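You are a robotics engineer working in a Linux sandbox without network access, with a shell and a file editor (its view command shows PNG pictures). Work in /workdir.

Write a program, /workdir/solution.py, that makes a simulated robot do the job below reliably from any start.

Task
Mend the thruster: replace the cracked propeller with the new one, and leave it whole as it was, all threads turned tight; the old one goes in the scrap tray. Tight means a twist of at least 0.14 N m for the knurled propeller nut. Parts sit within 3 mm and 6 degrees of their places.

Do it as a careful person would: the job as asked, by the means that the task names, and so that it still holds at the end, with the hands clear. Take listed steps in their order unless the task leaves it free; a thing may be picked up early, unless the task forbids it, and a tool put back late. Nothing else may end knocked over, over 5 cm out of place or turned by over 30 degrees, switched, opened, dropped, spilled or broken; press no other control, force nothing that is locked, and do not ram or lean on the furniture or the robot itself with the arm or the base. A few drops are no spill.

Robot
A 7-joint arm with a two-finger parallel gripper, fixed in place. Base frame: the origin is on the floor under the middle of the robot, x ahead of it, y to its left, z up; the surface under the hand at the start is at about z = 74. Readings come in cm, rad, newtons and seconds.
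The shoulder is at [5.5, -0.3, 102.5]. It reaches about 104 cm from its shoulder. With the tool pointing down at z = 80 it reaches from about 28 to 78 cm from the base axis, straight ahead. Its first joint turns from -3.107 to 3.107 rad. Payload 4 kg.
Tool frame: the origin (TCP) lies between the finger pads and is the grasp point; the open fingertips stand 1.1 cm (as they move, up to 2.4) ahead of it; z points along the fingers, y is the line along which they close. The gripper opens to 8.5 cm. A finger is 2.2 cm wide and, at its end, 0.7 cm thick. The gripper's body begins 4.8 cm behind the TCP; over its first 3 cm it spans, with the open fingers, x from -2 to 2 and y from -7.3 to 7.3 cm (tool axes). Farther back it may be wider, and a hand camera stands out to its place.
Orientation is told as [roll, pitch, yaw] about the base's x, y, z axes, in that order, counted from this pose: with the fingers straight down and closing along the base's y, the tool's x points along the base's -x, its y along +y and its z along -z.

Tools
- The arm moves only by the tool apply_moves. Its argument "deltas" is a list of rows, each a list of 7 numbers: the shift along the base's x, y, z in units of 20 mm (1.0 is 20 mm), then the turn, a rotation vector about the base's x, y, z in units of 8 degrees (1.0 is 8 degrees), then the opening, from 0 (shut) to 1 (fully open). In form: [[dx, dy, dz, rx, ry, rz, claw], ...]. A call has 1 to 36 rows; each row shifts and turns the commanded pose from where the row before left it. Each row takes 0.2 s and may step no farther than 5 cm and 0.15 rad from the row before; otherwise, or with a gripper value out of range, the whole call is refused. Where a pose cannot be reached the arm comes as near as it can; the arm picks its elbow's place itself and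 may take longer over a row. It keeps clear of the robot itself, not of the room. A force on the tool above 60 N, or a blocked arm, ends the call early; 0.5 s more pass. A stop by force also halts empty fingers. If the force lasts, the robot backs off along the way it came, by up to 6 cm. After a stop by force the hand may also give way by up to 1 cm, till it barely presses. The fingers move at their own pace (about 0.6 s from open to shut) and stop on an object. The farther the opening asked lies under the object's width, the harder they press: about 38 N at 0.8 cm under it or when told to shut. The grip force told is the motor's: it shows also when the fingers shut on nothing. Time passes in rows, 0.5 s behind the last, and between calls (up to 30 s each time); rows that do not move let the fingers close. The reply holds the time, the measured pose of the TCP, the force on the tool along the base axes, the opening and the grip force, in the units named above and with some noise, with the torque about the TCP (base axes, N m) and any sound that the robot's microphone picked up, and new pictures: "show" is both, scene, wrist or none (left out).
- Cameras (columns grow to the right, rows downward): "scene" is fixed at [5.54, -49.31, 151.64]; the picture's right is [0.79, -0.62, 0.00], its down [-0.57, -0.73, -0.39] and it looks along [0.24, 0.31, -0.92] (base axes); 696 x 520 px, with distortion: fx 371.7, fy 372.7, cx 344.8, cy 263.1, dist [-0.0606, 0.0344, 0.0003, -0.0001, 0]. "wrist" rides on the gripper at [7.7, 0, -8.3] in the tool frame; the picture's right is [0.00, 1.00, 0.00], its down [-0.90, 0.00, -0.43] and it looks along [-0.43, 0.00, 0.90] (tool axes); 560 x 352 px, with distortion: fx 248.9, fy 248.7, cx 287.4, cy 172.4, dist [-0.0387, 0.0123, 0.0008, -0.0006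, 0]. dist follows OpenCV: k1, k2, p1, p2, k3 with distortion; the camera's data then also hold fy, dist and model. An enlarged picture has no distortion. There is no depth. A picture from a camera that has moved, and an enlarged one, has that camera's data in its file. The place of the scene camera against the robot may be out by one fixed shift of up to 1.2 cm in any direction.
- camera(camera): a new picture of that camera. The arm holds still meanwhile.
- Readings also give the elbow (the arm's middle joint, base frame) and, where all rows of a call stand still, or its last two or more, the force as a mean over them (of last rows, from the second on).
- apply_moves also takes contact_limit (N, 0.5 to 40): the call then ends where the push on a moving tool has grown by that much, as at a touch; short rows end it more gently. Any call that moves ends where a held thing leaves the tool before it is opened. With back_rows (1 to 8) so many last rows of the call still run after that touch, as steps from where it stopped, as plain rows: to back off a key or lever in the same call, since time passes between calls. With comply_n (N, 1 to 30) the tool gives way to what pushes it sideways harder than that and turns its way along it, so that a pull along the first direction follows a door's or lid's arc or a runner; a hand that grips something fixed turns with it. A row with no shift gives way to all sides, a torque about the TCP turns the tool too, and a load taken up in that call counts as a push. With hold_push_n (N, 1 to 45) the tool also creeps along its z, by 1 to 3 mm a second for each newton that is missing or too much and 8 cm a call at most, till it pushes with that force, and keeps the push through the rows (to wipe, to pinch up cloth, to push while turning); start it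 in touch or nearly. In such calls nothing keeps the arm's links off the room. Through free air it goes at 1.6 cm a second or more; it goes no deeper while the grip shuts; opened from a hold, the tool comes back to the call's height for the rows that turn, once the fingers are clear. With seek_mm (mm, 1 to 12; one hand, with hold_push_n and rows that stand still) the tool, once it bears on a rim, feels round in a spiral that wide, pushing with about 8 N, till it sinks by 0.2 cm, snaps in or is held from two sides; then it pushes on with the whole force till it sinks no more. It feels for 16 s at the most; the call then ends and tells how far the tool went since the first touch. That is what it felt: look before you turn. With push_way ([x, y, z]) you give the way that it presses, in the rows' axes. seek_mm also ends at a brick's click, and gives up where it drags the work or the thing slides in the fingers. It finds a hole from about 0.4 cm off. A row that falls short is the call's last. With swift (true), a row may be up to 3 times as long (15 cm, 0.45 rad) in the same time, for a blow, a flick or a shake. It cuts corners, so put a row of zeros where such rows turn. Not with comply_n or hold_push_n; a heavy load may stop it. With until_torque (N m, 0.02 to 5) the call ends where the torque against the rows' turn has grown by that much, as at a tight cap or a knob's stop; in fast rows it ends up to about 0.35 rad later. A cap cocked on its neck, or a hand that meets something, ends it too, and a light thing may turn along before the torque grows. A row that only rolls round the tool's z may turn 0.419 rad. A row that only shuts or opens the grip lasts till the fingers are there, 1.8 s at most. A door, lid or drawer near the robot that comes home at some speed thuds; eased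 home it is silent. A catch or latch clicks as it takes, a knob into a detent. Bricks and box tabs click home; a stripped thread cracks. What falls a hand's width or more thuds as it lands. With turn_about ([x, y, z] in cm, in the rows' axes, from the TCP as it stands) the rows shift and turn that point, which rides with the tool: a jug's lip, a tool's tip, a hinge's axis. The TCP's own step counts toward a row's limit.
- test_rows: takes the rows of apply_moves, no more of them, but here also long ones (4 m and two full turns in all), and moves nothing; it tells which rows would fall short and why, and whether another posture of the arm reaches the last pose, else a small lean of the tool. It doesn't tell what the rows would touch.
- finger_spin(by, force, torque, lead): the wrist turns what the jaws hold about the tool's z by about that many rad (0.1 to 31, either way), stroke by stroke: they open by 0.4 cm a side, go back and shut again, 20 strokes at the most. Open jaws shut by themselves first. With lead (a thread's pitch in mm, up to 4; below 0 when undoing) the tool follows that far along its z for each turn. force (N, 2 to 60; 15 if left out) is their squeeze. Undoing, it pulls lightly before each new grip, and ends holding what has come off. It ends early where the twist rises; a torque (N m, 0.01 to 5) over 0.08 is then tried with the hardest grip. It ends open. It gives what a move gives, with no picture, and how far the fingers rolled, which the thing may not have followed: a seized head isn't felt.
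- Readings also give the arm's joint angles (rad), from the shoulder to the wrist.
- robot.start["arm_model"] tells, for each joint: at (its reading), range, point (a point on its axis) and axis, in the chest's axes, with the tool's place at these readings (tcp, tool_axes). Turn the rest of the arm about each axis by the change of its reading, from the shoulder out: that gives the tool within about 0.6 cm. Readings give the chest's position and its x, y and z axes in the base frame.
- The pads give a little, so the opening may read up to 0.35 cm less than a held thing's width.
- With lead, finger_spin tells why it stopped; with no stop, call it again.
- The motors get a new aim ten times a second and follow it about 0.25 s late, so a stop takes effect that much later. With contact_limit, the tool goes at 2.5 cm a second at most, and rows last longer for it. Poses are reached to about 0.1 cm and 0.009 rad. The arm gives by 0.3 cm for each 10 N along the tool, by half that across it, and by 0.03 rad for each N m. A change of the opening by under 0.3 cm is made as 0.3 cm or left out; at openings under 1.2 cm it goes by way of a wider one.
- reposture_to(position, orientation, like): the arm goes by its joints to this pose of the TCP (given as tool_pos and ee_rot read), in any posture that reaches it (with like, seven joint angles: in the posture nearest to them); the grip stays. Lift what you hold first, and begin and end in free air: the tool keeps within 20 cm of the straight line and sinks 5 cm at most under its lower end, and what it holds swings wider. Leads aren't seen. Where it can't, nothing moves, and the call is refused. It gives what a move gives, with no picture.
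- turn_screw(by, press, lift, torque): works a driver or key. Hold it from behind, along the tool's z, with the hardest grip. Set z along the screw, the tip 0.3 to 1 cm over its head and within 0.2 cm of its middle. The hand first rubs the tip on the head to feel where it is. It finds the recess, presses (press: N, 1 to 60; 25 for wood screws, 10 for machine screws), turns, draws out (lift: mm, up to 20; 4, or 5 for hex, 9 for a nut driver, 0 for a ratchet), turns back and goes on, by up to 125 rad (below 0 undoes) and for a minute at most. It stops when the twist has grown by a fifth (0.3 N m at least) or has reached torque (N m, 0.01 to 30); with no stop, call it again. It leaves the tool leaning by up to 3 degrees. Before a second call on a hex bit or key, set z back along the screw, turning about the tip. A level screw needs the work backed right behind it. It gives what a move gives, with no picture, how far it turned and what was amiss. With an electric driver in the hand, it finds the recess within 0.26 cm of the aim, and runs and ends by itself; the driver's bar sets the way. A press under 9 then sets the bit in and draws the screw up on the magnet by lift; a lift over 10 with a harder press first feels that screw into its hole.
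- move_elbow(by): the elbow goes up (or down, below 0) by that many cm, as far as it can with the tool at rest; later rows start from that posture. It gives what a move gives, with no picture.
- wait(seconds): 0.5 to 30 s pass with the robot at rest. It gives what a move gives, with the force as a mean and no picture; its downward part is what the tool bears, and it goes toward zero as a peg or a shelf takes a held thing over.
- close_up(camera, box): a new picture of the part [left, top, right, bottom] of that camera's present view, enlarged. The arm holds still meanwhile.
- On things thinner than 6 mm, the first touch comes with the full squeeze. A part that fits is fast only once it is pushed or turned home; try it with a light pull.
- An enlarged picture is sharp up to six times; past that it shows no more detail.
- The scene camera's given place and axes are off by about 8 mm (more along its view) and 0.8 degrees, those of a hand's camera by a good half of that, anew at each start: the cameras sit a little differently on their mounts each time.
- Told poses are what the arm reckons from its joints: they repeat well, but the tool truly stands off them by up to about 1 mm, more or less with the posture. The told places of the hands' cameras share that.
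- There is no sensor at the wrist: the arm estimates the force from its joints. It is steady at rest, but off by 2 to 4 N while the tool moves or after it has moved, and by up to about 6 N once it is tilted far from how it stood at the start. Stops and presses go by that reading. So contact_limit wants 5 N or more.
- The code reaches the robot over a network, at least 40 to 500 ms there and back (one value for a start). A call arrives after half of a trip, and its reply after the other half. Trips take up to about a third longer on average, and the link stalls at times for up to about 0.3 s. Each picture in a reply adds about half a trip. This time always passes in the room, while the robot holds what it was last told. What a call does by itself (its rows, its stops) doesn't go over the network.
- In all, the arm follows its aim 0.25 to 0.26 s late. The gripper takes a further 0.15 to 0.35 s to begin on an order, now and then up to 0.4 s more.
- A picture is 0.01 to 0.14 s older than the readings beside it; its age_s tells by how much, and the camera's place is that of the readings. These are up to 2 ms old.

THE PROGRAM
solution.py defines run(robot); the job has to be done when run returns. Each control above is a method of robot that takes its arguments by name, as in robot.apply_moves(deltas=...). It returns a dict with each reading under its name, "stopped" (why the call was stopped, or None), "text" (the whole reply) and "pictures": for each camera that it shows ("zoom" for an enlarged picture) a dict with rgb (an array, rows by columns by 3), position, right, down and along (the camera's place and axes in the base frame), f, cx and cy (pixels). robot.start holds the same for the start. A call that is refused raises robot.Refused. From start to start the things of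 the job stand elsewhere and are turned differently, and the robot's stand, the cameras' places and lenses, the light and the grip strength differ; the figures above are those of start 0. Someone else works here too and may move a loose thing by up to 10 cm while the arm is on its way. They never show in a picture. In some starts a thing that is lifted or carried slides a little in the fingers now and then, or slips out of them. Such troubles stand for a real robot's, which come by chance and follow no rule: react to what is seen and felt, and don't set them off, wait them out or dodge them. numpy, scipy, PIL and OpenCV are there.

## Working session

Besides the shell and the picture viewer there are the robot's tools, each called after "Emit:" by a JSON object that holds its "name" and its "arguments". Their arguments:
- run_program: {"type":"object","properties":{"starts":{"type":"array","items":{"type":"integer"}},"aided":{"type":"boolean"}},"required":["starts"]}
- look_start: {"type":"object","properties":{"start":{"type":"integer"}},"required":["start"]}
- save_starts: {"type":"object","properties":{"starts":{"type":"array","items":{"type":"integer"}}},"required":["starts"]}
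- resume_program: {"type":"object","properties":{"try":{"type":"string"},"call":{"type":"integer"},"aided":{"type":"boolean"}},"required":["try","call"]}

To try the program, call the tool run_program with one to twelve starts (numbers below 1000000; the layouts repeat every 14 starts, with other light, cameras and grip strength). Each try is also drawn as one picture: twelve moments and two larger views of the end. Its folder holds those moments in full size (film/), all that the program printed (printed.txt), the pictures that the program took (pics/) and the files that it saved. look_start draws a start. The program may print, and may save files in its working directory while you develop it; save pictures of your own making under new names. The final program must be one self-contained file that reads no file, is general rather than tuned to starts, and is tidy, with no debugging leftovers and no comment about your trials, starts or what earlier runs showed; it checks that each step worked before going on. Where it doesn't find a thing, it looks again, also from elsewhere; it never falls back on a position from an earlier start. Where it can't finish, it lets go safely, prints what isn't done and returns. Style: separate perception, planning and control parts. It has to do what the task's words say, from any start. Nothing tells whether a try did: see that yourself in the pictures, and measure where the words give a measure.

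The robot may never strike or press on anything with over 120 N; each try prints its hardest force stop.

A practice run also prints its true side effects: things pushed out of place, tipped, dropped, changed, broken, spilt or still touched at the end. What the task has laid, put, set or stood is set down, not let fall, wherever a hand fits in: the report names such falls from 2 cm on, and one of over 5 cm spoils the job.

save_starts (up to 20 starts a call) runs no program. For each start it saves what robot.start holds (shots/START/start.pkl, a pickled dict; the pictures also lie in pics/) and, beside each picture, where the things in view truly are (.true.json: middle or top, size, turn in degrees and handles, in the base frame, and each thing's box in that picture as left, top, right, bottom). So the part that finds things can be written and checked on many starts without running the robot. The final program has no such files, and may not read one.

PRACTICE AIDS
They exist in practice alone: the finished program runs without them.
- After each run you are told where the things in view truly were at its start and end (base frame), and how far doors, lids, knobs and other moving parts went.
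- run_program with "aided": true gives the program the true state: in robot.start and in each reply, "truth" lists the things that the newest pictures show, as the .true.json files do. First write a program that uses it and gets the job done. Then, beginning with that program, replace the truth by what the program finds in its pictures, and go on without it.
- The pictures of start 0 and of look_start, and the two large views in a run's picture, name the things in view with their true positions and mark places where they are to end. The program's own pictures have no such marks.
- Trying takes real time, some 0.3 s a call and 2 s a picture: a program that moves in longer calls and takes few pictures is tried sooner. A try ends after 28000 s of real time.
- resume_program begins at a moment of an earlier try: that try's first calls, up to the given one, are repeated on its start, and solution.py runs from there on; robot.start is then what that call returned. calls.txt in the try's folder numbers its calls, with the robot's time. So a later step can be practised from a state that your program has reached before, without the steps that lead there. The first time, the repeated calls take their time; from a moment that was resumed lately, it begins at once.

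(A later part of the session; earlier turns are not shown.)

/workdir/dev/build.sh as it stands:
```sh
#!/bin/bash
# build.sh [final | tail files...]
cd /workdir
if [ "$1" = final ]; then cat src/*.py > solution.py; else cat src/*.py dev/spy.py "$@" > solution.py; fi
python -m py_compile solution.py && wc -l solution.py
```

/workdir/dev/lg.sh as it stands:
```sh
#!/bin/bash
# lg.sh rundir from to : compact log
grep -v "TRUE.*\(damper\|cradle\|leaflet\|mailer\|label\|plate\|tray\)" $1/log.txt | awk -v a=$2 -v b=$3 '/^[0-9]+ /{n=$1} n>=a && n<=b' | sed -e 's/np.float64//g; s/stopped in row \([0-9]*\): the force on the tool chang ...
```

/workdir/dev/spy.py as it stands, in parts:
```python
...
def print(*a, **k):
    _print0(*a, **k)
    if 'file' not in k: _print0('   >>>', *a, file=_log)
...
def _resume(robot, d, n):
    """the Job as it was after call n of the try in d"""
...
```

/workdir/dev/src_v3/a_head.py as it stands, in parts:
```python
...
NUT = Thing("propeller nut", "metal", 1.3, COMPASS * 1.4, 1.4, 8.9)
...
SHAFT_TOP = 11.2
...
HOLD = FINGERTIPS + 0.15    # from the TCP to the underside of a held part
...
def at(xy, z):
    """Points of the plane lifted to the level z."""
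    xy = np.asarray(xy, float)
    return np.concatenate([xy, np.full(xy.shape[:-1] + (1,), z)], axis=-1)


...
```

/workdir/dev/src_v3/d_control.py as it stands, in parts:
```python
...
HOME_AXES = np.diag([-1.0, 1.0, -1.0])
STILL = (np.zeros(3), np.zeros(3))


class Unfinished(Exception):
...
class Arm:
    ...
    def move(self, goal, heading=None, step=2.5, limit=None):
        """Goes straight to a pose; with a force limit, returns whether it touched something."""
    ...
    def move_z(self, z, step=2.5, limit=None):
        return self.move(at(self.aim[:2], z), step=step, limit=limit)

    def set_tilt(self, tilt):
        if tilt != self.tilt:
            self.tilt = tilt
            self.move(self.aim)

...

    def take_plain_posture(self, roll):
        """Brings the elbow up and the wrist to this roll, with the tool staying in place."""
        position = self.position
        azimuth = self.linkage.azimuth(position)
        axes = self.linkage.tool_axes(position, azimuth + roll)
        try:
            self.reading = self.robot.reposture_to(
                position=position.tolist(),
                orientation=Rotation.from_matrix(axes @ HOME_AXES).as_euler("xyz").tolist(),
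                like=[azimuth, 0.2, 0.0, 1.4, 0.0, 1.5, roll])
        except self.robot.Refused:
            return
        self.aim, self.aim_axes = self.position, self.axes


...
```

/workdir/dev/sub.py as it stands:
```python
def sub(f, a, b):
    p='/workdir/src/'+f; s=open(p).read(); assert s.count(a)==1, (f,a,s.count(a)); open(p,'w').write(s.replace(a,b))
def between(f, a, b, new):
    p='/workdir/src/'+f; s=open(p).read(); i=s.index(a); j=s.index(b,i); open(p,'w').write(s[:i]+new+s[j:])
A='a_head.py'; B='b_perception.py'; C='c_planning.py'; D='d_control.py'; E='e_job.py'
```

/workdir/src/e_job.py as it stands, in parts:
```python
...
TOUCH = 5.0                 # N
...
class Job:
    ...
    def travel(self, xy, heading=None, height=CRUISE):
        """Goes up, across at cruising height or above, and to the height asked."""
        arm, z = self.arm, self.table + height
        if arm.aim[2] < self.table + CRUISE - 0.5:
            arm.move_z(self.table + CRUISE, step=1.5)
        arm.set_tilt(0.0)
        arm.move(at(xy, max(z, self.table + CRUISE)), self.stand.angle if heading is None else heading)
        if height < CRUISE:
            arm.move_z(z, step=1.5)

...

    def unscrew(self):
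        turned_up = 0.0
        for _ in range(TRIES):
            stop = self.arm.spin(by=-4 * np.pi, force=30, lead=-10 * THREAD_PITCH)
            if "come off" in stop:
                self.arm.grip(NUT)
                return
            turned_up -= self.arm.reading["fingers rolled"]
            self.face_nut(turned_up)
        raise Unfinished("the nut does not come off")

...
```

Emit:
{"name": "run_program", "arguments": {"starts": [0,1,2,3,4,5,6,7], "aided": true}}

```text
start 0: the program ran to its end; ended at 909 s after 315 calls; force stops 0; side effects: none; picture: runs/030_start0/film.png
truly, at the start (base frame, cm): new propeller middle [58.3, -38.7, 74.5], turned -173.0 degrees; knurled propeller nut middle [45.1, -52.2, 83.6], turned -135.0 degrees; yellow spinner cone middle [45.1, -52.2, 85.6], turned -135.0 degrees; cracked propeller middle [45.1, -52.2, 81.5], turned -135.0 degrees; scrap tray top [32.5, -67.6, 74.4], turned -42.0 degrees
truly, at the end (base frame, cm): new propeller middle [45.2, -52.2, 81.5], turned -135.0 degrees; blue clamp washer middle [45.2, -52.2, 82.5], turned -85.0 degrees; knurled propeller nut middle [45.1, -52.2, 83.6], turned -158.0 degrees; yellow spinner cone middle [45.1, -52.2, 85.6], turned -135.0 degrees; cracked propeller middle [32.4, -67.6, 74.9], turned -41.0 degrees; scrap tray top [32.5, -67.6, 74.4], turned -42.0 degrees; scrap tray middle [32.5, -67.6, 75.2], turned -42.0 degrees; blue rubber damper middle [16.5, -70.9, 75.3], turned -135.0 degrees; blue rubber damper middle [20.7, -75.2, 75.3], turned -135.0 degrees; thruster leaflet middle [63.1, -71.9, 87.3], turned -135.0 degrees
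truly, parts that move: teal mailer right inner wall turns from 90 (shut) to 0 (open) degrees: 0 at the start, 0 to 0 on the way, 0 at the end; teal mailer right wall top turns from 90 (shut) to 0 (open) degrees: 0 at the start, 0 to 0 on the way, 0 at the end
Done: find the thruster
Done: take the cone off
INJECT propeller nut at [  5.9 -10.4] 17.0
The propeller nut: it left the fingers; looking again
Done: unscrew the nut
INJECT washer at [ -7.6 -10.6] 17.0
The washer: it left the fingers; looking again
Done: take the washer off
Done: scrap the cracked propeller
INJECT new propeller at [-18.8  -0.2] 17.0
The new propeller: it left the fingers; looking again
Done: fit the new propeller
Done: put the washer back
Done: tighten the nut
Done: put the cone back

start 1: the program ran to its end; ended at 599 s after 93 calls; force stops 0; side effects: none; picture: runs/030_start1/film.png
truly, at the start (base frame, cm): new propeller middle [18.9, -50.4, 74.5], turned 30.0 degrees; blue clamp washer middle [23.9, -59.3, 82.5], turned -135.0 degrees; knurled propeller nut middle [23.9, -59.3, 83.6], turned -135.0 degrees; yellow spinner cone middle [23.9, -59.3, 85.6], turned -135.0 degrees; cracked propeller middle [23.9, -59.3, 81.5], turned -135.0 degrees; scrap tray top [7.7, -72.9, 74.4], turned -55.0 degrees; address label middle [58.7, -30.5, 81.5], turned -135.0 degrees; label feeder middle [61.9, -33.7, 77.7], turned -135.0 degrees
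truly, at the end (base frame, cm): new propeller middle [18.9, -50.4, 74.5], turned 30.0 degrees; blue clamp washer middle [23.9, -59.3, 82.5], turned -135.0 degrees; knurled propeller nut middle [23.9, -59.3, 84.2], turned 97.0 degrees; yellow spinner cone middle [13.7, -45.1, 75.3], turned -135.0 degrees; cracked propeller middle [23.9, -59.3, 81.5], turned -135.0 degrees; scrap tray top [7.7, -72.9, 74.4], turned -55.0 degrees; scrap tray middle [7.7, -72.9, 75.2], turned -55.0 degrees; blue rubber damper middle [-4.8, -78.0, 75.3], turned -135.0 degrees; blue rubber damper middle [-0.5, -82.2, 75.3], turned -135.0 degrees; thruster leaflet middle [44.4, -78.2, 87.3], turned -134.0 degrees
Done: find the thruster
Done: take the cone off
INJECT propeller nut at [-0.  0.] 17.1
The propeller nut: it left the fingers; looking again
Stopped: the nut does not come off. Not done: unscrew the nut, take the washer off, scrap the cracked propeller, fit the new propeller, put the washer back, tighten the nut, put the cone back.

start 2: the program ran to its end; ended at 892 s after 354 calls; force stops 0; side effects: none; picture: runs/030_start2/film.png
truly, at the start (base frame, cm): new propeller middle [38.2, 47.5, 74.5], turned 88.0 degrees; blue clamp washer middle [55.7, 41.6, 82.5], turned -45.0 degrees; knurled propeller nut middle [55.7, 41.6, 83.6], turned -45.0 degrees; yellow spinner cone middle [55.7, 41.6, 85.6], turned -45.0 degrees; cracked propeller middle [55.7, 41.6, 81.5], turned -45.0 degrees; scrap tray top [58.1, 23.8, 74.4], turned 17.0 degrees
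truly, at the end (base frame, cm): new propeller middle [55.8, 41.5, 81.5], turned 134.0 degrees; blue clamp washer middle [55.8, 41.6, 82.5], turned -1.0 degrees; knurled propeller nut middle [55.7, 41.6, 83.6], turned 11.0 degrees; yellow spinner cone middle [55.7, 41.6, 85.6], turned -37.0 degrees; cracked propeller middle [58.5, 23.7, 74.9], turned 29.0 degrees; scrap tray top [58.1, 23.8, 74.4], turned 17.0 degrees; scrap tray middle [58.1, 23.8, 75.2], turned 17.0 degrees; blue rubber damper middle [74.5, 12.9, 75.3], turned -45.0 degrees; blue rubber damper middle [78.7, 17.2, 75.3], turned -45.0 degrees; thruster leaflet middle [71.1, 65.1, 87.3], turned -40.0 degrees
truly, parts that move: teal mailer right inner wall turns from 90 (shut) to 0 (open) degrees: 0 at the start, 0 to 0 on the way, 0 at the end; teal mailer right wall top turns from 90 (shut) to 0 (open) degrees: 0 at the start, 0 to 0 on the way, 0 at the end; teal mailer right front ear turns from 90 (shut) to 0 (open) degrees: -0 at the start, -0 to -0 on the way, -0 at the end
Done: find the thruster
INJECT spinner cone at [ 0. -0.] 17.0
The spinner cone: it left the fingers; looking again
Done: take the cone off
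Done: unscrew the nut
INJECT washer at [ -0.9 -16.3] 17.0
The washer: it left the fingers; looking again
Done: take the washer off
INJECT cracked propeller at [10.4 -7.9] 19.2
The cracked propeller: it left the fingers; looking again
Done: scrap the cracked propeller
INJECT new propeller at [-16.6  -8.1] 15.6
The new propeller: it left the fingers; looking again
Done: fit the new propeller
Done: put the washer back
INJECT propeller nut at [ -6.1 -16.7] 17.0
The propeller nut: it left the fingers; looking again
Done: tighten the nut
Done: put the cone back

start 3: the program ran to its end; ended at 1615 s after 625 calls; force stops 0; side effects: none; picture: runs/030_start3/film.png
truly, at the start (base frame, cm): new propeller middle [75.4, -16.1, 74.5], turned 86.0 degrees; knurled propeller nut middle [68.8, -20.0, 83.6], turned -90.0 degrees; yellow spinner cone middle [68.8, -20.0, 85.6], turned -90.0 degrees; cracked propeller middle [68.8, -20.0, 81.5], turned -90.0 degrees; scrap tray top [63.6, -34.5, 74.4], turned -17.0 degrees
truly, at the end (base frame, cm): new propeller middle [68.8, -20.1, 81.5], turned 90.0 degrees; blue clamp washer middle [68.8, -20.0, 82.5], turned -10.0 degrees; knurled propeller nut middle [68.8, -20.0, 83.6], turned 23.0 degrees; yellow spinner cone middle [68.8, -20.0, 85.6], turned -30.0 degrees; cracked propeller middle [63.7, -34.6, 74.9], turned -17.0 degrees; scrap tray top [63.6, -34.5, 74.4], turned -17.0 degrees; scrap tray middle [63.6, -34.5, 75.2], turned -17.0 degrees; blue rubber damper middle [61.8, -53.5, 75.3], turned -90.0 degrees; blue rubber damper middle [67.8, -53.5, 75.3], turned -90.0 degrees; thruster leaflet middle [96.9, -20.4, 87.3], turned -86.0 degrees
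Done: find the thruster
INJECT spinner cone at [ -0.2 -11.2] 16.9
The spinner cone: it left the fingers; looking again
Done: take the cone off
INJECT propeller nut at [ -6.1 -10.5] 11.1
The propeller nut: it left the fingers; looking again
The propeller nut: it is no longer there; looking again
Done: unscrew the nut
Done: take the washer off
Done: scrap the cracked propeller
INJECT new propeller at [-6.6  9.3] 17.1
The new propeller: it left the fingers; looking again
Done: fit the new propeller
INJECT washer at [-0.1  0. ] 17.0
The washer: it left the fingers; looking again
The washer: the fingers did not close on it; looking again
The washer: it is no longer there; looking again
The washer: it is no longer there; looking again
The washer: the fingers met something on their way down; looking again
Done: put the washer back
INJECT propeller nut at [ -3.5 -15.5] 15.6
The propeller nut: it left the fingers; looking again
Done: tighten the nut
Done: put the cone back

start 4: the program ran to its end; ended at 1019 s after 362 calls; force stops 0; side effects: none; picture: runs/030_start4/film.png
truly, at the start (base frame, cm): new propeller middle [45.9, -52.5, 74.5], turned 74.0 degrees; blue clamp washer middle [34.5, -55.7, 82.5], turned -135.0 degrees; knurled propeller nut middle [34.5, -55.7, 83.6], turned -135.0 degrees; yellow spinner cone middle [34.5, -55.7, 85.6], turned -135.0 degrees; cracked propeller middle [34.5, -55.7, 81.5], turned -135.0 degrees; scrap tray top [17.1, -61.0, 74.4], turned -49.0 degrees; scrap tray middle [17.1, -61.0, 75.2], turned -49.0 degrees
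truly, at the end (base frame, cm): new propeller middle [34.6, -55.7, 81.5], turned 45.0 degrees; blue clamp washer middle [34.5, -55.7, 82.5], turned -157.0 degrees; knurled propeller nut middle [34.5, -55.7, 83.6], turned 95.0 degrees; yellow spinner cone middle [34.5, -55.7, 85.6], turned -149.0 degrees; cracked propeller middle [17.2, -61.3, 74.9], turned -49.0 degrees; scrap tray top [17.1, -61.0, 74.4], turned -49.0 degrees; scrap tray middle [17.1, -61.0, 75.2], turned -49.0 degrees; blue rubber damper middle [5.9, -74.5, 75.3], turned -135.0 degrees; blue rubber damper middle [10.1, -78.7, 75.3], turned -135.0 degrees; thruster leaflet middle [57.3, -71.8, 87.3], turned -138.0 degrees
truly, parts that move: teal mailer right inner wall turns from 90 (shut) to 0 (open) degrees: 0 at the start, 0 to 0 on the way, 0 at the end
Done: find the thruster
Done: take the cone off
INJECT propeller nut at [0.1 0. ] 17.0
The propeller nut: it left the fingers; looking again
Done: unscrew the nut
INJECT washer at [ -7.5 -10.4] 17.0
The washer: it left the fingers; looking again
Done: take the washer off
INJECT cracked propeller at [ 5.9 -3.1] 18.1
The cracked propeller: it left the fingers; looking again
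Done: scrap the cracked propeller
INJECT new propeller at [-10.3   5.8] 10.0
The new propeller: it left the fingers; looking again
Done: fit the new propeller
The washer: it is no longer there; looking again
Done: put the washer back
Done: tighten the nut
Done: put the cone back

start 5: the program ran to its end; ended at 1217 s after 528 calls; force stops 0; side effects: none; picture: runs/030_start5/film.png
truly, at the start (base frame, cm): new propeller middle [26.7, -64.8, 74.5], turned 81.0 degrees; knurled propeller nut middle [10.0, -58.8, 83.6], turned 180.0 degrees; yellow spinner cone middle [10.0, -58.8, 85.6], turned -180.0 degrees; cracked propeller middle [10.0, -58.8, 81.5], turned 180.0 degrees; scrap tray top [-0.8, -58.0, 74.4], turned -91.0 degrees; blue rubber damper middle [-23.5, -51.8, 75.3], turned -180.0 degrees; blue rubber damper middle [-29.5, -51.8, 75.3], turned 180.0 degrees; blue rubber damper middle [-23.5, -57.8, 75.3], turned -180.0 degrees; scrap tray middle [-0.8, -58.0, 75.2], turned -91.0 degrees; blue rubber damper middle [-29.5, -57.8, 75.3], turned 180.0 degrees
truly, at the end (base frame, cm): new propeller middle [10.0, -58.8, 81.5], turned -1.0 degrees; blue clamp washer middle [10.0, -58.8, 82.5], turned 157.0 degrees; knurled propeller nut middle [10.0, -58.8, 83.6], turned -67.0 degrees; yellow spinner cone middle [10.0, -58.8, 85.6], turned -5.0 degrees; cracked propeller middle [-1.5, -56.7, 74.9], turned -94.0 degrees; scrap tray top [-1.4, -56.5, 74.4], turned -91.0 degrees; scrap tray middle [-1.4, -56.5, 75.2], turned -91.0 degrees; blue rubber damper middle [-23.5, -51.8, 75.3], turned -180.0 degrees; blue rubber damper middle [-23.5, -57.8, 75.3], turned -180.0 degrees; thruster leaflet middle [13.9, -86.0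, 87.3], turned 178.0 degrees
Done: find the thruster
INJECT spinner cone at [0.3 6.8] 17.0
The spinner cone: it left the fingers; looking again
The spinner cone: it left the fingers; looking again
Done: take the cone off
Done: unscrew the nut
INJECT washer at [ 3.8 13.3] 16.9
The washer: it left the fingers; looking again
Done: take the washer off
INJECT cracked propeller at [-10.6   0.9] 19.9
The cracked propeller: it left the fingers; looking again
Done: scrap the cracked propeller
Done: fit the new propeller
INJECT washer at [ 3.9 18. ] 17.1
The washer: it left the fingers; looking again
Done: put the washer back
INJECT propeller nut at [ 6.7 10.7] 17.0
The propeller nut: it left the fingers; looking again
Done: tighten the nut
Done: put the cone back

start 6: the program ran to its end; ended at 991 s after 406 calls; force stops 0; side effects: none; picture: runs/030_start6/film.png
truly, at the start (base frame, cm): new propeller middle [37.8, -53.8, 74.5], turned -43.0 degrees; knurled propeller nut middle [31.0, -59.3, 83.6], turned -135.0 degrees; yellow spinner cone middle [31.0, -59.3, 85.6], turned -135.0 degrees; cracked propeller middle [31.0, -59.3, 81.5], turned -135.0 degrees; scrap tray top [16.2, -71.6, 74.4], turned -39.0 degrees
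truly, at the end (base frame, cm): new propeller middle [31.0, -59.2, 81.5], turned 45.0 degrees; blue clamp washer middle [31.0, -59.3, 82.5], turned -55.0 degrees; knurled propeller nut middle [31.0, -59.3, 83.6], turned 67.0 degrees; yellow spinner cone middle [31.0, -59.3, 85.6], turned -136.0 degrees; scrap tray middle [16.2, -71.3, 75.2], turned -39.0 degrees; thruster leaflet middle [48.2, -80.4, 87.3], turned -129.0 degrees
Done: find the thruster
Done: take the cone off
INJECT propeller nut at [  5.4 -11. ] 17.0
The propeller nut: it left the fingers; looking again
Done: unscrew the nut
INJECT washer at [-3.7 -7.9] 17.0
The washer: it left the fingers; looking again
Done: take the washer off
INJECT cracked propeller at [17.5 -1.8] 19.9
The cracked propeller: it left the fingers; looking again
Done: scrap the cracked propeller
INJECT new propeller at [-10.6   0.9] 17.0
The new propeller: it left the fingers; looking again
Done: fit the new propeller
The washer: it is no longer there; looking again
Done: put the washer back
Done: tighten the nut
INJECT spinner cone at [ -0.4 -11.2] 14.3
The spinner cone: it left the fingers; looking again
Done: put the cone back

start 7: the program ran to its end; ended at 1292 s after 555 calls; force stops 0; side effects: none; picture: runs/030_start7/film.png
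truly, at the start (base frame, cm): new propeller middle [42.2, -52.2, 74.5], turned 171.0 degrees; knurled propeller nut middle [31.0, -59.3, 83.6], turned -135.0 degrees; yellow spinner cone middle [31.0, -59.3, 85.6], turned -135.0 degrees; cracked propeller middle [31.0, -59.3, 81.5], turned -135.0 degrees; scrap tray top [19.0, -70.9, 74.4], turned -21.0 degrees
truly, at the end (base frame, cm): new propeller middle [31.0, -59.3, 81.5], turned -136.0 degrees; blue clamp washer middle [31.0, -59.3, 82.5], turned -158.0 degrees; knurled propeller nut middle [31.0, -59.3, 83.6], turned -141.0 degrees; yellow spinner cone middle [31.0, -59.3, 85.6], turned -20.0 degrees; cracked propeller middle [19.1, -71.1, 74.9], turned -21.0 degrees; scrap tray top [19.0, -70.9, 74.4], turned -21.0 degrees; scrap tray middle [19.0, -70.9, 75.2], turned -21.0 degrees; blue rubber damper middle [2.3, -78.0, 75.3], turned -135.0 degrees; blue rubber damper middle [6.6, -82.2, 75.3], turned -135.0 degrees; thruster leaflet middle [53.6, -76.4, 87.3], turned -136.0 degrees
Done: find the thruster
Done: take the cone off
Done: unscrew the nut
Done: take the washer off
Done: scrap the cracked propeller
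Done: fit the new propeller
INJECT washer at [  6.6 -10.5] 14.2
The washer: it left the fingers; looking again
Done: put the washer back
INJECT propeller nut at [ -6.1 -10.6] 12.9
The propeller nut: it left the fingers; looking again
Done: tighten the nut
INJECT spinner cone at [0. 0.] 17.0
The spinner cone: it left the fingers; looking again
The spinner cone: the fingers did not close on it; looking again
The spinner cone: it is no longer there; looking again
Done: put the cone back
```

```bash
cd /workdir; dev/lg.sh runs/030_start1 48 95 330 | grep -v "travel\|settle" | head -60
```

```text
50 move<hover<take_off {'cl': 8.0} t 79.8 [23.85, -59.26, 88.49] [-0.003, -0.002, 0.79] F [-0.9, 0.2, 1.3] w 3.81 j 0.25 -0.951 
 hover ['propeller nut'] None
55 move<take_hold<take_off {'cl': 6.0} t 85.9 [23.93, -59.26, 85.41] [-0.003, -0.002, 0.79] F [-0.9, -0.1, -0.1] w 3.81 j 0.248 -0.942 
56 set_opening<grip<take_hold t 87.3 [23.91, -59.26, 85.35] [-0.002, -0.002, 0.79] F [-1.2, 0.9, -0.1] w 2.79 j 0.248 -0.942 
57 spin<unscrew<take_off {'by': -12.566, 'force': 30, 'lead': -1.0} t 158.5 [23.9, -59.26, 85.54] [-0.002, 0.009, 2.892] F [-0.8, -0.4, -1.2] w 4.16 j -0.059 1.007 fingers rolled: -12.566|strokes: 6
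58 move<face_nut<unscrew t 162.5 [23.91, -59.28, 85.72] [-0.002, 0.002, 0.786] F [-2.1, -1.0, -1.0] w 4.16 j 0.438 -0.859 
59 spin<unscrew<take_off {'by': -12.566, 'force': 30, 'lead': -1.0} t 224.1 [23.93, -59.29, 85.92] [-0.016, -0.002, -2.358] F [-0.7, 0.4, -1.3] w 4.11 j -0.223 1.946 fingers rolled: -12.566|strokes: 5
60 move<face_nut<unscrew t 229.7 [23.96, -59.24, 85.9] [-0.002, -0.002, 0.786] F [-1.3, -0.1, 0.1] w 4.11 j 0.49 -0.834 
61 spin<unscrew<take_off {'by': -12.566, 'force': 30, 'lead': -1.0} t 290.9 [23.88, -59.27, 86.15] [0.005, -0.009, -2.361] F [-0.5, -0.2, 0.1] w 4.07 j -0.208 1.951 fingers rolled: -12.566|strokes: 5
62 move<face_nut<unscrew t 296.5 [23.93, -59.25, 86.1] [-0.002, -0.004, 0.787] F [-0.9, 0.4, -0.9] w 4.07 j 0.504 -0.824 
63 spin<unscrew<take_off {'by': -12.566, 'force': 30, 'lead': -1.0} t 307.5 [23.86, -59.22, 86.69] [0.002, -0.002, -1.302] F [-0.1, -0.6, -1.4] w 2.6 j -0.449 2.902 it has come off its thread and is still held fingers rolled: -4.189|strokes: 2
64 set_opening<grip<unscrew t 308.2 [23.86, -59.22, 86.67] [0.002, -0.002, -1.302] F [-0.4, -0.7, -1.2] w 2.6 j -0.449 2.902 
65 move<take_off t 310.4 [23.89, -59.26, 88.66] [0.002, -0.002, -1.302] F [-1.0, -1.0, -1.7] w 2.6 j -0.454 2.909 
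 >>> INJECT propeller nut at [-0. 0.] 17.1
68 set_opening<check_load<move t 315.6 [23.92, -59.24, 91.07] [0.002, -0.002, -1.302] F [-1.8, -0.3, -1.7] w 3.81 j -0.457 2.918 
 >>> The propeller nut: it left the fingers; looking again
69 set_opening<hover<take_off t 316.4 [23.92, -59.24, 91.07] [0.002, -0.002, -1.302] F [-2.0, -0.5, -1.6] w 3.81 j -0.457 2.918 
71 move<hover<take_off {'cl': 8.0} t 325.2 [23.91, -59.28, 88.6] [-0.002, 0.007, 0.792] F [-1.1, -1.3, -0.2] w 3.81 j 0.469 -0.853 
 hover ['propeller nut'] None
76 move<take_hold<take_off {'cl': 6.0} t 331.4 [23.85, -59.22, 85.48] [-0.002, 0.007, 0.792] F [-0.2, 0.7, 0.4] w 3.81 j 0.461 -0.841 
77 set_opening<grip<take_hold t 332.6 [23.9, -59.26, 85.51] [-0.003, 0.007, 0.792] F [1.2, -1.1, 0.2] w 2.75 j 0.461 -0.841 
78 spin<unscrew<take_off {'by': -12.566, 'force': 30, 'lead': -1.0} t 368.4 [23.92, -59.26, 85.5] [0.003, 0.005, 2.323] F [0.5, -0.5, -0.4] w 4.11 j 0.117 0.52 it turns too hard, or the strokes slip, at about 0.68 N m fingers rolled: -2.217|strokes: 5
79 move<face_nut<unscrew t 371.4 [23.89, -59.28, 85.47] [0.0, 0.002, 0.782] F [-0.4, 0.0, -0.3] w 4.11 j 0.473 -0.846 
80 spin<unscrew<take_off {'by': -12.566, 'force': 30, 'lead': -1.0} t 406.7 [23.92, -59.25, 85.56] [0.005, 0.005, 2.32] F [-1.2, 1.4, 0.1] w 4.11 j 0.129 0.522 it turns too hard, or the strokes slip, at about 0.67 N m fingers rolled: -2.217|strokes: 5
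81 move<face_nut<unscrew t 409.9 [23.94, -59.25, 85.53] [0.004, 0.003, 0.785] F [-2.3, 0.2, -3.1] w 4.11 j 0.482 -0.841 
82 spin<unscrew<take_off {'by': -12.566, 'force': 30, 'lead': -1.0} t 446.6 [23.91, -59.24, 85.61] [0.006, 0.005, 2.288] F [-0.9, -0.2, -1.1] w 4.11 j 0.143 0.497 it turns too hard, or the strokes slip, at about 0.67 N m fingers rolled: -2.217|strokes: 5
83 move<face_nut<unscrew t 449.6 [24.02, -59.3, 85.68] [-0.003, 0.002, 0.791] F [0.1, -0.7, -1.2] w 4.11 j 0.485 -0.833 
84 spin<unscrew<take_off {'by': -12.566, 'force': 30, 'lead': -1.0} t 484.4 [23.88, -59.21, 85.67] [0.003, 0.002, 2.299] F [-0.1, -0.1, -1.2] w 4.11 j 0.147 0.508 it turns too hard, or the strokes slip, at about 0.68 N m fingers rolled: -2.217|strokes: 5
85 move<face_nut<unscrew t 487.5 [23.87, -59.22, 85.54] [0.002, 0.0, 0.783] F [-2.1, 1.0, -1.9] w 4.11 j 0.49 -0.834 
86 spin<unscrew<take_off {'by': -12.566, 'force': 30, 'lead': -1.0} t 522.1 [23.9, -59.26, 85.62] [0.005, 0.003, 2.319] F [-1.6, -0.6, -0.8] w 4.11 j 0.145 0.527 it turns too hard, or the strokes slip, at about 0.67 N m fingers rolled: -2.217|strokes: 5
87 move<face_nut<unscrew t 525.2 [23.9, -59.31, 85.64] [-0.001, 0.004, 0.791] F [0.0, 0.2, -2.1] w 4.11 j 0.494 -0.829 
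88 spin<unscrew<take_off {'by': -12.566, 'force': 30, 'lead': -1.0} t 589.9 [23.88, -59.26, 85.7] [0.007, 0.0, 3.088] F [-0.6, 0.3, -0.7] w 4.11 j -0.026 1.211 fingers rolled: -6.423|strokes: 8
89 move<face_nut<unscrew t 594.1 [23.88, -59.24, 85.74] [-0.005, 0.001, 0.789] F [-1.7, -1.2, -1.0] w 4.11 j 0.499 -0.822 
 >>> Stopped: the nut does not come off. Not done: unscrew the nut, take the washer off, scrap the cracked propeller, fit the new propeller, put the washer back, tighten the nut, put the cone back.
92 set_opening<withdraw t 598.9 [13.86, -49.36, 98.91] [-0.004, 0.0, 0.791] F [0.0, -0.5, -0.6] w 8.51 j 0.571 -0.693 
```

View /workdir/runs/030_start6/film.png

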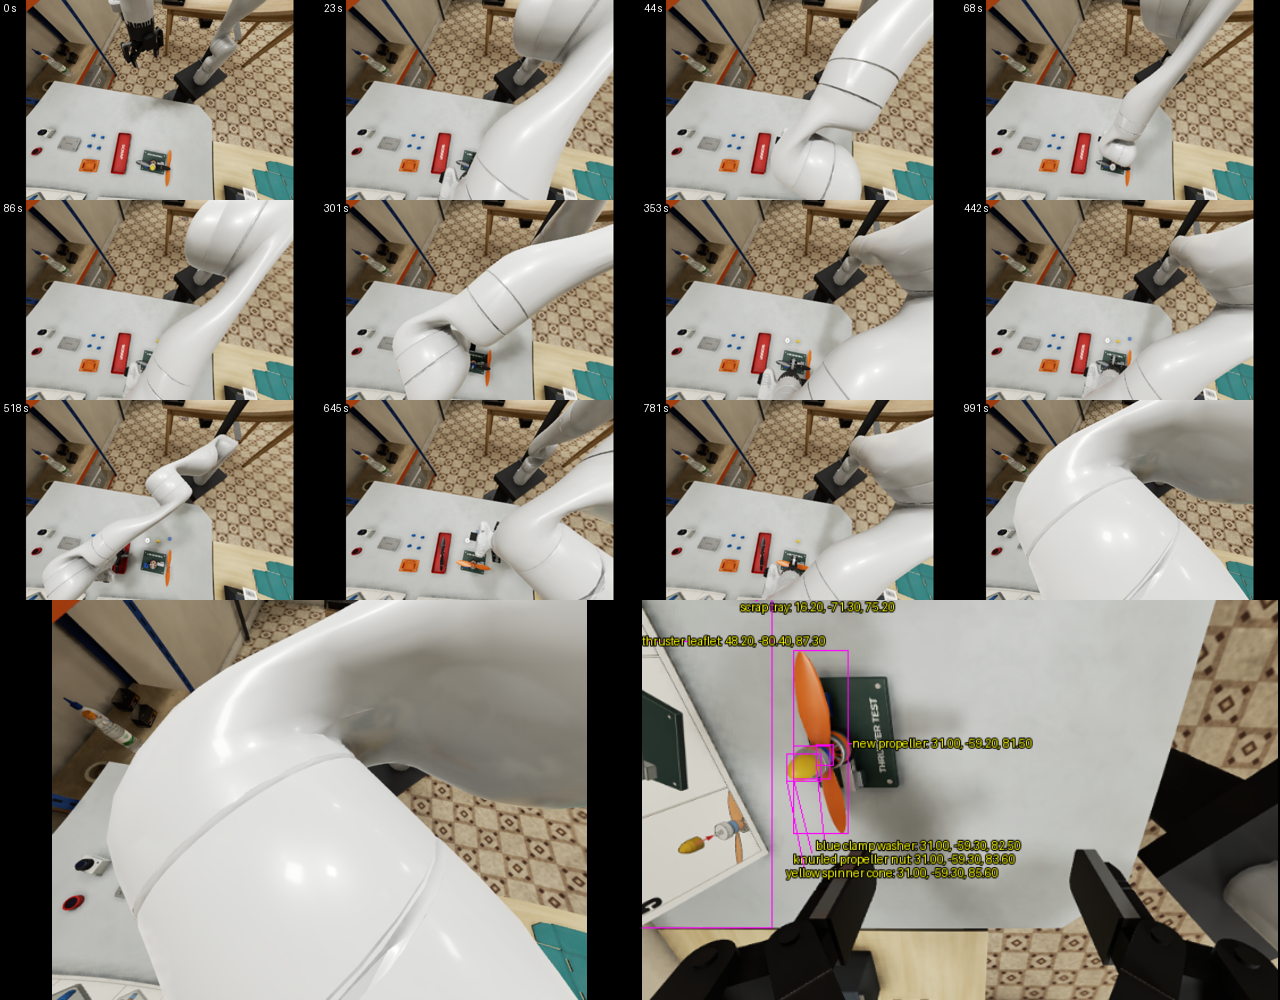

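```bash
cd /workdir; sed -n 66,84p runs/030_start1/calls.txt | cut -c1-200; dev/lg.sh runs/030_start4 60 90 330 | grep -v "travel\|settle" | head -24; grep -n "TRUE knurled" runs/030_start1/log.txt | tail -3
```

```text
66 311.9 s apply_moves
67 313.3 s apply_moves
68 314.2 s apply_moves
69 315.6 s apply_moves
70 316.4 s apply_moves
71 323.6 s apply_moves
72 325.2 s apply_moves
73 326.0 s apply_moves
74 327.2 s apply_moves
75 328.0 s apply_moves
76 329.2 s apply_moves
77 331.4 s apply_moves
78 332.6 s apply_moves
79 368.4 s finger_spin
80 371.4 s apply_moves
81 406.7 s finger_spin
82 409.9 s apply_moves
83 446.6 s finger_spin
84 449.6 s apply_moves
60 move<face_nut<unscrew t 234.2 [34.51, -55.71, 85.69] [0.002, 0.0, 0.791] F [0.8, -2.2, -0.9] w 4.16 j 0.471 -1.026 
61 spin<unscrew<take_off {'by': -12.566, 'force': 30, 'lead': -1.0} t 294.2 [34.52, -55.73, 86.55] [0.009, -0.009, -2.349] F [0.7, -0.1, 1.8] w 2.8 j -0.206 1.787 it has come off its thread and is still held fingers rolled: -12.566|strokes: 5
62 set_opening<grip<unscrew t 295.2 [34.52, -55.72, 86.52] [0.009, -0.009, -2.349] F [0.7, -0.1, 1.8] w 2.8 j -0.206 1.787 
63 move<take_off t 297.4 [34.53, -55.76, 88.5] [0.0, -0.004, -2.349] F [1.5, -1.2, 1.3] w 2.8 j -0.209 1.794 
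 >>> INJECT propeller nut at [0.1 0. ] 17.0
67 set_opening<check_load<move t 308.5 [34.55, -55.75, 90.97] [0.0, -0.002, 1.291] F [0.1, -1.2, 0.8] w 3.8 j 0.365 -0.593 
 >>> The propeller nut: it left the fingers; looking again
68 set_opening<hover<take_off t 309.5 [34.55, -55.75, 90.97] [-0.001, -0.002, 1.291] F [0.1, -1.2, 0.9] w 3.8 j 0.365 -0.593 
70 move<hover<take_off {'cl': 8.0} t 313.1 [34.55, -55.71, 88.54] [0.003, 0.0, 0.791] F [-0.9, -1.1, 2.3] w 3.8 j 0.466 -1.044 
 hover ['propeller nut'] None
73 move<take_hold<take_off {'cl': 6.0} t 318.2 [34.59, -55.65, 85.37] [0.003, 0.0, 0.791] F [-0.1, -1.1, 0.3] w 3.8 j 0.457 -1.033 
74 set_opening<grip<take_hold t 319.7 [34.58, -55.67, 85.46] [0.003, 0.0, 0.791] F [0.4, -0.5, 0.7] w 2.84 j 0.457 -1.033 
75 spin<unscrew<take_off {'by': -12.566, 'force': 30, 'lead': -1.0} t 330.8 [34.64, -55.82, 85.99] [-0.004, 0.0, -1.129] F [1.4, -0.8, -0.5] w 2.84 j -0.506 2.866 it has come off its thread and is still held fingers rolled: -4.363|strokes: 2
76 set_opening<grip<unscrew t 331.8 [34.65, -55.82, 85.97] [-0.004, 0.0, -1.129] F [1.5, -0.8, -0.5] w 2.84 j -0.506 2.866 
77 move<take_off t 334.5 [34.67, -55.84, 88.58] [-0.004, 0.0, -1.129] F [1.2, -1.5, -0.1] w 2.84 j -0.513 2.88 
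80 look<free_spot<park camera 
 TRUE knurled propeller nut [34.6, -55.7, 90.8] 89.0 15 rel [-0.06 0.06 -0.18]
 TRUE yellow spinner cone [27.1, -47.3, 75.3] -135.0 0 rel [ -7.56 8.46 -15.68]
 free_spot [] [ 23.176 -52.543]
83 move<feel_down<set_down {'cl': 7.0} t 350.9 [23.25, -52.64, 77.57] [0.0, 0.002, 0.789] F [-0.4, 1.4, 0.2] w 2.84 j 0.368 -0.817 
84 move<feel_down<set_down {'cl': 5.0} t 354.1 [23.28, -52.65, 76.4] [-0.002, 0.002, 0.789] F [-0.5, -2.7, 1.0] w 2.84 j 0.363 -0.812 TOUCH12 
85 set_opening<let_go<set_down t 355.6 [23.27, -52.65, 76.4] [-0.002, 0.002, 0.789] F [-0.4, -2.9, 0.4] w 3.88 j 0.363 -0.812 
86 move<let_go<set_down t 357.6 [23.21, -52.67, 78.89] [-0.002, 0.002, 0.789] F [0.0, -1.8, 1.0] w 3.88 j 0.377 -0.82 
 >>> Done: unscrew the nut
14:      TRUE knurled propeller nut [23.9, -59.3, 83.6] -135.0 0 rel [  3.96 -13.24 -21.33]
```

```bash
cd /workdir; python - <<'P'
import pickle,glob,numpy as np
for d in sorted(glob.glob('runs/030_start*')):
    f=open(d+'/states.pkl','rb'); E=[];J=[]
    while True:
        try: k,s,l=pickle.load(f)
        except EOFError: break
        if 'elbow' in l: E.append(l['elbow']); J.append(l['joint angles'])
    E=np.array(E);J=np.array(J)
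    print(d,'elbow z min',E[:,2].min(),'j3 range',J[:,2].min(),J[:,2].max(),'j1',J[:,0].min(),J[:,0].max())
P
```

```text
runs/030_start0 elbow z min 112.81 j3 range -0.599 0.749 j1 -1.162 -0.454
runs/030_start1 elbow z min 127.49 j3 range -0.457 0.571 j1 -1.471 -0.405
runs/030_start2 elbow z min 123.12 j3 range -0.672 0.831 j1 0.396 1.271
runs/030_start3 elbow z min 103.41 j3 range -1.168 1.196 j1 -0.731 0.845
runs/030_start4 elbow z min 120.6 j3 range -0.642 0.534 j1 -1.36 -0.581
runs/030_start5 elbow z min 101.02 j3 range -1.265 0.618 j1 -2.63 -0.955
runs/030_start6 elbow z min 112.71 j3 range -0.84 0.822 j1 -1.84 -0.712
runs/030_start7 elbow z min 93.69 j3 range -0.831 1.511 j1 -1.785 0.147
```

```bash
cd /workdir; ls runs/025_start200; python - <<'P'
import pickle,glob,numpy as np,os
for d in sorted(glob.glob('runs/02[1-4]_start*')):
    if not os.path.exists(d+'/states.pkl'): continue
    f=open(d+'/states.pkl','rb'); E=[];J=[]
    while True:
        try: k,s,l=pickle.load(f)
        except EOFError: break
        if 'elbow' in l: E.append(l['elbow']); J.append(l['joint angles'])
    E=np.array(E);J=np.array(J)
    print(d[5:],len(E),'elbow z min',E[:,2].min(),'j3',J[:,2].min(),J[:,2].max(), 'j7', J[:,6].min(), J[:,6].max())
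P
```

```text
calls.txt
film
film.png
pics
printed.txt
solution.py
021_start9 246 elbow z min 123.69 j3 0.387 0.415 j7 -0.983 -0.946
022_start9 59 elbow z min 123.41 j3 0.382 0.396 j7 -0.974 -0.944
023_start9 55 elbow z min 123.09 j3 0.367 0.38 j7 -0.983 -0.955
024_start100 257 elbow z min 122.69 j3 -0.677 0.904 j7 -2.396 2.805
024_start101 281 elbow z min 112.0 j3 -0.805 0.335 j7 -2.147 2.752
024_start102 233 elbow z min 120.59 j3 -0.632 0.525 j7 -1.915 2.901
024_start103 256 elbow z min 118.39 j3 -0.869 0.665 j7 -1.6 2.99
024_start104 259 elbow z min 112.3 j3 -0.834 0.511 j7 -1.63 1.88
024_start105 283 elbow z min 112.0 j3 -0.414 0.586 j7 -2.484 2.843
024_start106 239 elbow z min 112.41 j3 -0.698 0.525 j7 -1.6 1.798
024_start107 283 elbow z min 112.41 j3 -0.543 0.463 j7 -1.946 2.789
024_start108 239 elbow z min 112.39 j3 -0.532 0.548 j7 -1.92 2.901
024_start109 246 elbow z min 130.51 j3 -0.827 0.529 j7 -2.613 2.901
024_start110 260 elbow z min 123.11 j3 -0.658 0.578 j7 -1.868 2.899
024_start111 240 elbow z min 120.11 j3 -0.909 0.578 j7 -2.044 1.71
```

```bash
cd /workdir; cat > dev/x_t1.py <<'P'

def run(robot):
    j = _resume(robot, '/workdir/runs/030_start1', 77); a = j.arm
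    print('touch', a.move_z(a.aim[2] + 1.2, step=0.15, limit=10), a.position, a.reading['ft_force'], a.reading['width'])
    print(a.reading['text'])
    a.move_z(j.table + SHAFT_TOP + HOLD + 0.8, step=0.3, limit=20)
    print(a.position, a.reading['ft_force'], a.reading['width'], a.reading['stopped'])
    r = j.robot.camera(camera='wrist'); print([(t['name'], t.get('centre'), t.get('tilt')) for t in r['truth'] if 'nut' in t['name']])
    j.travel(j.stand.xy)
    print(a.reading['elbow'], a.reading['joint angles'], a.position)
    r = j.robot.move_elbow(by=40); print(r['text'])
P
dev/build.sh dev/x_t1.py
```

```text
1428 solution.py
```

Emit:
{"name": "resume_program", "arguments": {"try": "030_start1", "call": 78, "aided": true}}

```text
start 1: the program ran to its end; ended at 340 s after 6 calls; force stops 0; side effects: thrust nut is still touched; picture: runs/031_start1/film.png
truly, at the start (base frame, cm): new propeller middle [18.9, -50.4, 74.5], turned 30.0 degrees; blue clamp washer middle [23.9, -59.3, 82.5], turned -135.0 degrees; knurled propeller nut middle [23.9, -59.3, 83.6], turned -135.0 degrees; yellow spinner cone middle [23.9, -59.3, 85.6], turned -135.0 degrees; cracked propeller middle [23.9, -59.3, 81.5], turned -135.0 degrees; scrap tray top [7.7, -72.9, 74.4], turned -55.0 degrees; address label middle [58.7, -30.5, 81.5], turned -135.0 degrees; label feeder middle [61.9, -33.7, 77.7], turned -135.0 degrees
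truly, at the end (base frame, cm): new propeller middle [18.9, -50.4, 74.5], turned 30.0 degrees; blue clamp washer middle [23.9, -59.3, 82.5], turned -135.0 degrees; knurled propeller nut middle [23.8, -59.2, 89.7], turned 94.0 degrees; yellow spinner cone middle [13.7, -45.1, 75.3], turned -135.0 degrees; cracked propeller middle [23.9, -59.3, 81.5], turned -135.0 degrees; scrap tray top [7.7, -72.9, 74.4], turned -55.0 degrees; scrap tray middle [7.7, -72.9, 75.2], turned -55.0 degrees; thruster leaflet middle [44.4, -78.2, 87.3], turned -134.0 degrees; blue rubber damper middle [-0.5, -82.2, 75.3], turned -135.0 degrees; blue rubber damper middle [-4.8, -78.0, 75.3], turned -135.0 degrees; orange camera cradle middle [4.8, -90.4, 74.7], turned -129.0 degrees; blue rubber damper middle [-4.8, -86.5, 75.3], turned -135.0 degrees; blue rubber damper middle [-9.0, -82.2, 75.3], turned -135.0 degrees
touch False [ 23.87 -59.21  86.63] [-0.4, -0.6, -1.8] 2.75
t: 335.0
tool_pos: [23.87, -59.21, 86.63]
ee_rot: [-0.002, 0.007, 0.792]
ft_force: [-0.4, -0.6, -1.8]
wrist_torque: [0.17, -0.13, 0.1]
width: 2.75
grip_force: 38.0
joint angles: [-1.073, 0.906, 0.464, 1.08, -0.379, 1.229, -0.845]
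elbow: [21.4, -29.59, 128.2]
joints allow a turn about the tool's z of: [2.443, -4.538]
chest position: [-0.02, -0.0, 102.47]
chest axes: [[1.0, 0.0, 0.0], [0.0, 1.0, 0.0], [0.0, 0.0, 1.0]]
[ 23.83 -59.19  88.56] [-0.6, -0.1, -1.7] 2.75 None
[('knurled propeller nut', [23.8, -59.2, 87.3], 0)]
[20.78, -28.59, 129.5] [-1.075, 0.866, 0.475, 1.016, -0.363, 1.328, -0.862] [ 23.86 -59.17  90.98]
t: 340.2
tool_pos: [23.87, -59.18, 91.0]
ee_rot: [-0.002, 0.005, 0.792]
ft_force: [-1.3, -0.7, -1.8]
wrist_torque: [0.14, -0.1, 0.07]
width: 2.75
grip_force: 37.7
joint angles: [-1.152, 0.848, 0.295, 1.011, -0.223, 1.306, -0.941]
elbow: [18.39, -29.19, 130.19]
out of reach, approached as far as the arm can: row 1
chest position: [-0.02, -0.0, 102.47]
chest axes: [[1.0, 0.0, 0.0], [0.0, 1.0, 0.0], [0.0, 0.0, 1.0]]
```

```bash
cd /workdir; python - <<'P'
import sys; sys.path.insert(0,'dev')
from sub import *
sub(E,'''    def unscrew(self):
        turned_up = 0.0
''','''    def unscrew(self):
        """Turns the gripped nut off its thread; one that has fallen back may only need a light pull."""
        if NUT in self.fallen and not self.arm.move_z(self.arm.aim[2] + 1.2, step=0.15, limit=2 * TOUCH):
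            return
        turned_up = 0.0
''')
sub(D,'''    def take_plain_posture(self, roll):
''','''    def keep_elbow_up(self):
        """Brings the elbow back up where turns of the hand have swung it far out to a side."""
        if abs(self.reading["joint angles"][2]) > MOST_SWIVEL:
            self.reading = self.robot.move_elbow(by=30)
            self.aim, self.aim_axes = self.position, self.axes

    def take_plain_posture(self, roll):
''')
sub(D,'''STILL = (np.zeros(3), np.zeros(3))
''','''STILL = (np.zeros(3), np.zeros(3))
MOST_SWIVEL = 1.0           # of the upper arm
''')
sub(E,'''        arm.set_tilt(0.0)
        arm.move(at(xy''','''        arm.set_tilt(0.0)
        arm.keep_elbow_up()
        arm.move(at(xy''')
P
python - <<'P'
import pickle,glob,numpy as np,os
for d in ('runs/030_start7','runs/030_start5'):
    f=open(d+'/states.pkl','rb'); o=[]
    while True:
        try: k,s,l=pickle.load(f)
        except EOFError: break
        if 'elbow' in l and abs(l['joint angles'][2])>1.0: o.append((k,l['t'],l['joint angles'][2],round(l['elbow'][2]),round(l['tool_pos'][2])))
    print(d,len(o),o[::6])
P
```

```text
runs/030_start7 51 [(214, 542.7, 1.185, 101, 79), (255, 615.3, 1.274, 98, 79), (267, 638.6, 1.248, 97, 78), (352, 779.4, 1.358, 95, 78), (366, 806.3, 1.332, 94, 76), (372, 817.5, 1.014, 133, 94), (378, 827.4, 1.105, 124, 80), (384, 835.7, 1.075, 122, 77), (502, 1216.7, 1.25, 97, 76)]
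runs/030_start5 24 [(55, 70.4, -1.11, 127, 91), (61, 79.0, -1.025, 123, 81), (101, 154.6, -1.056, 133, 91), (447, 934.5, -1.082, 103, 79)]
```

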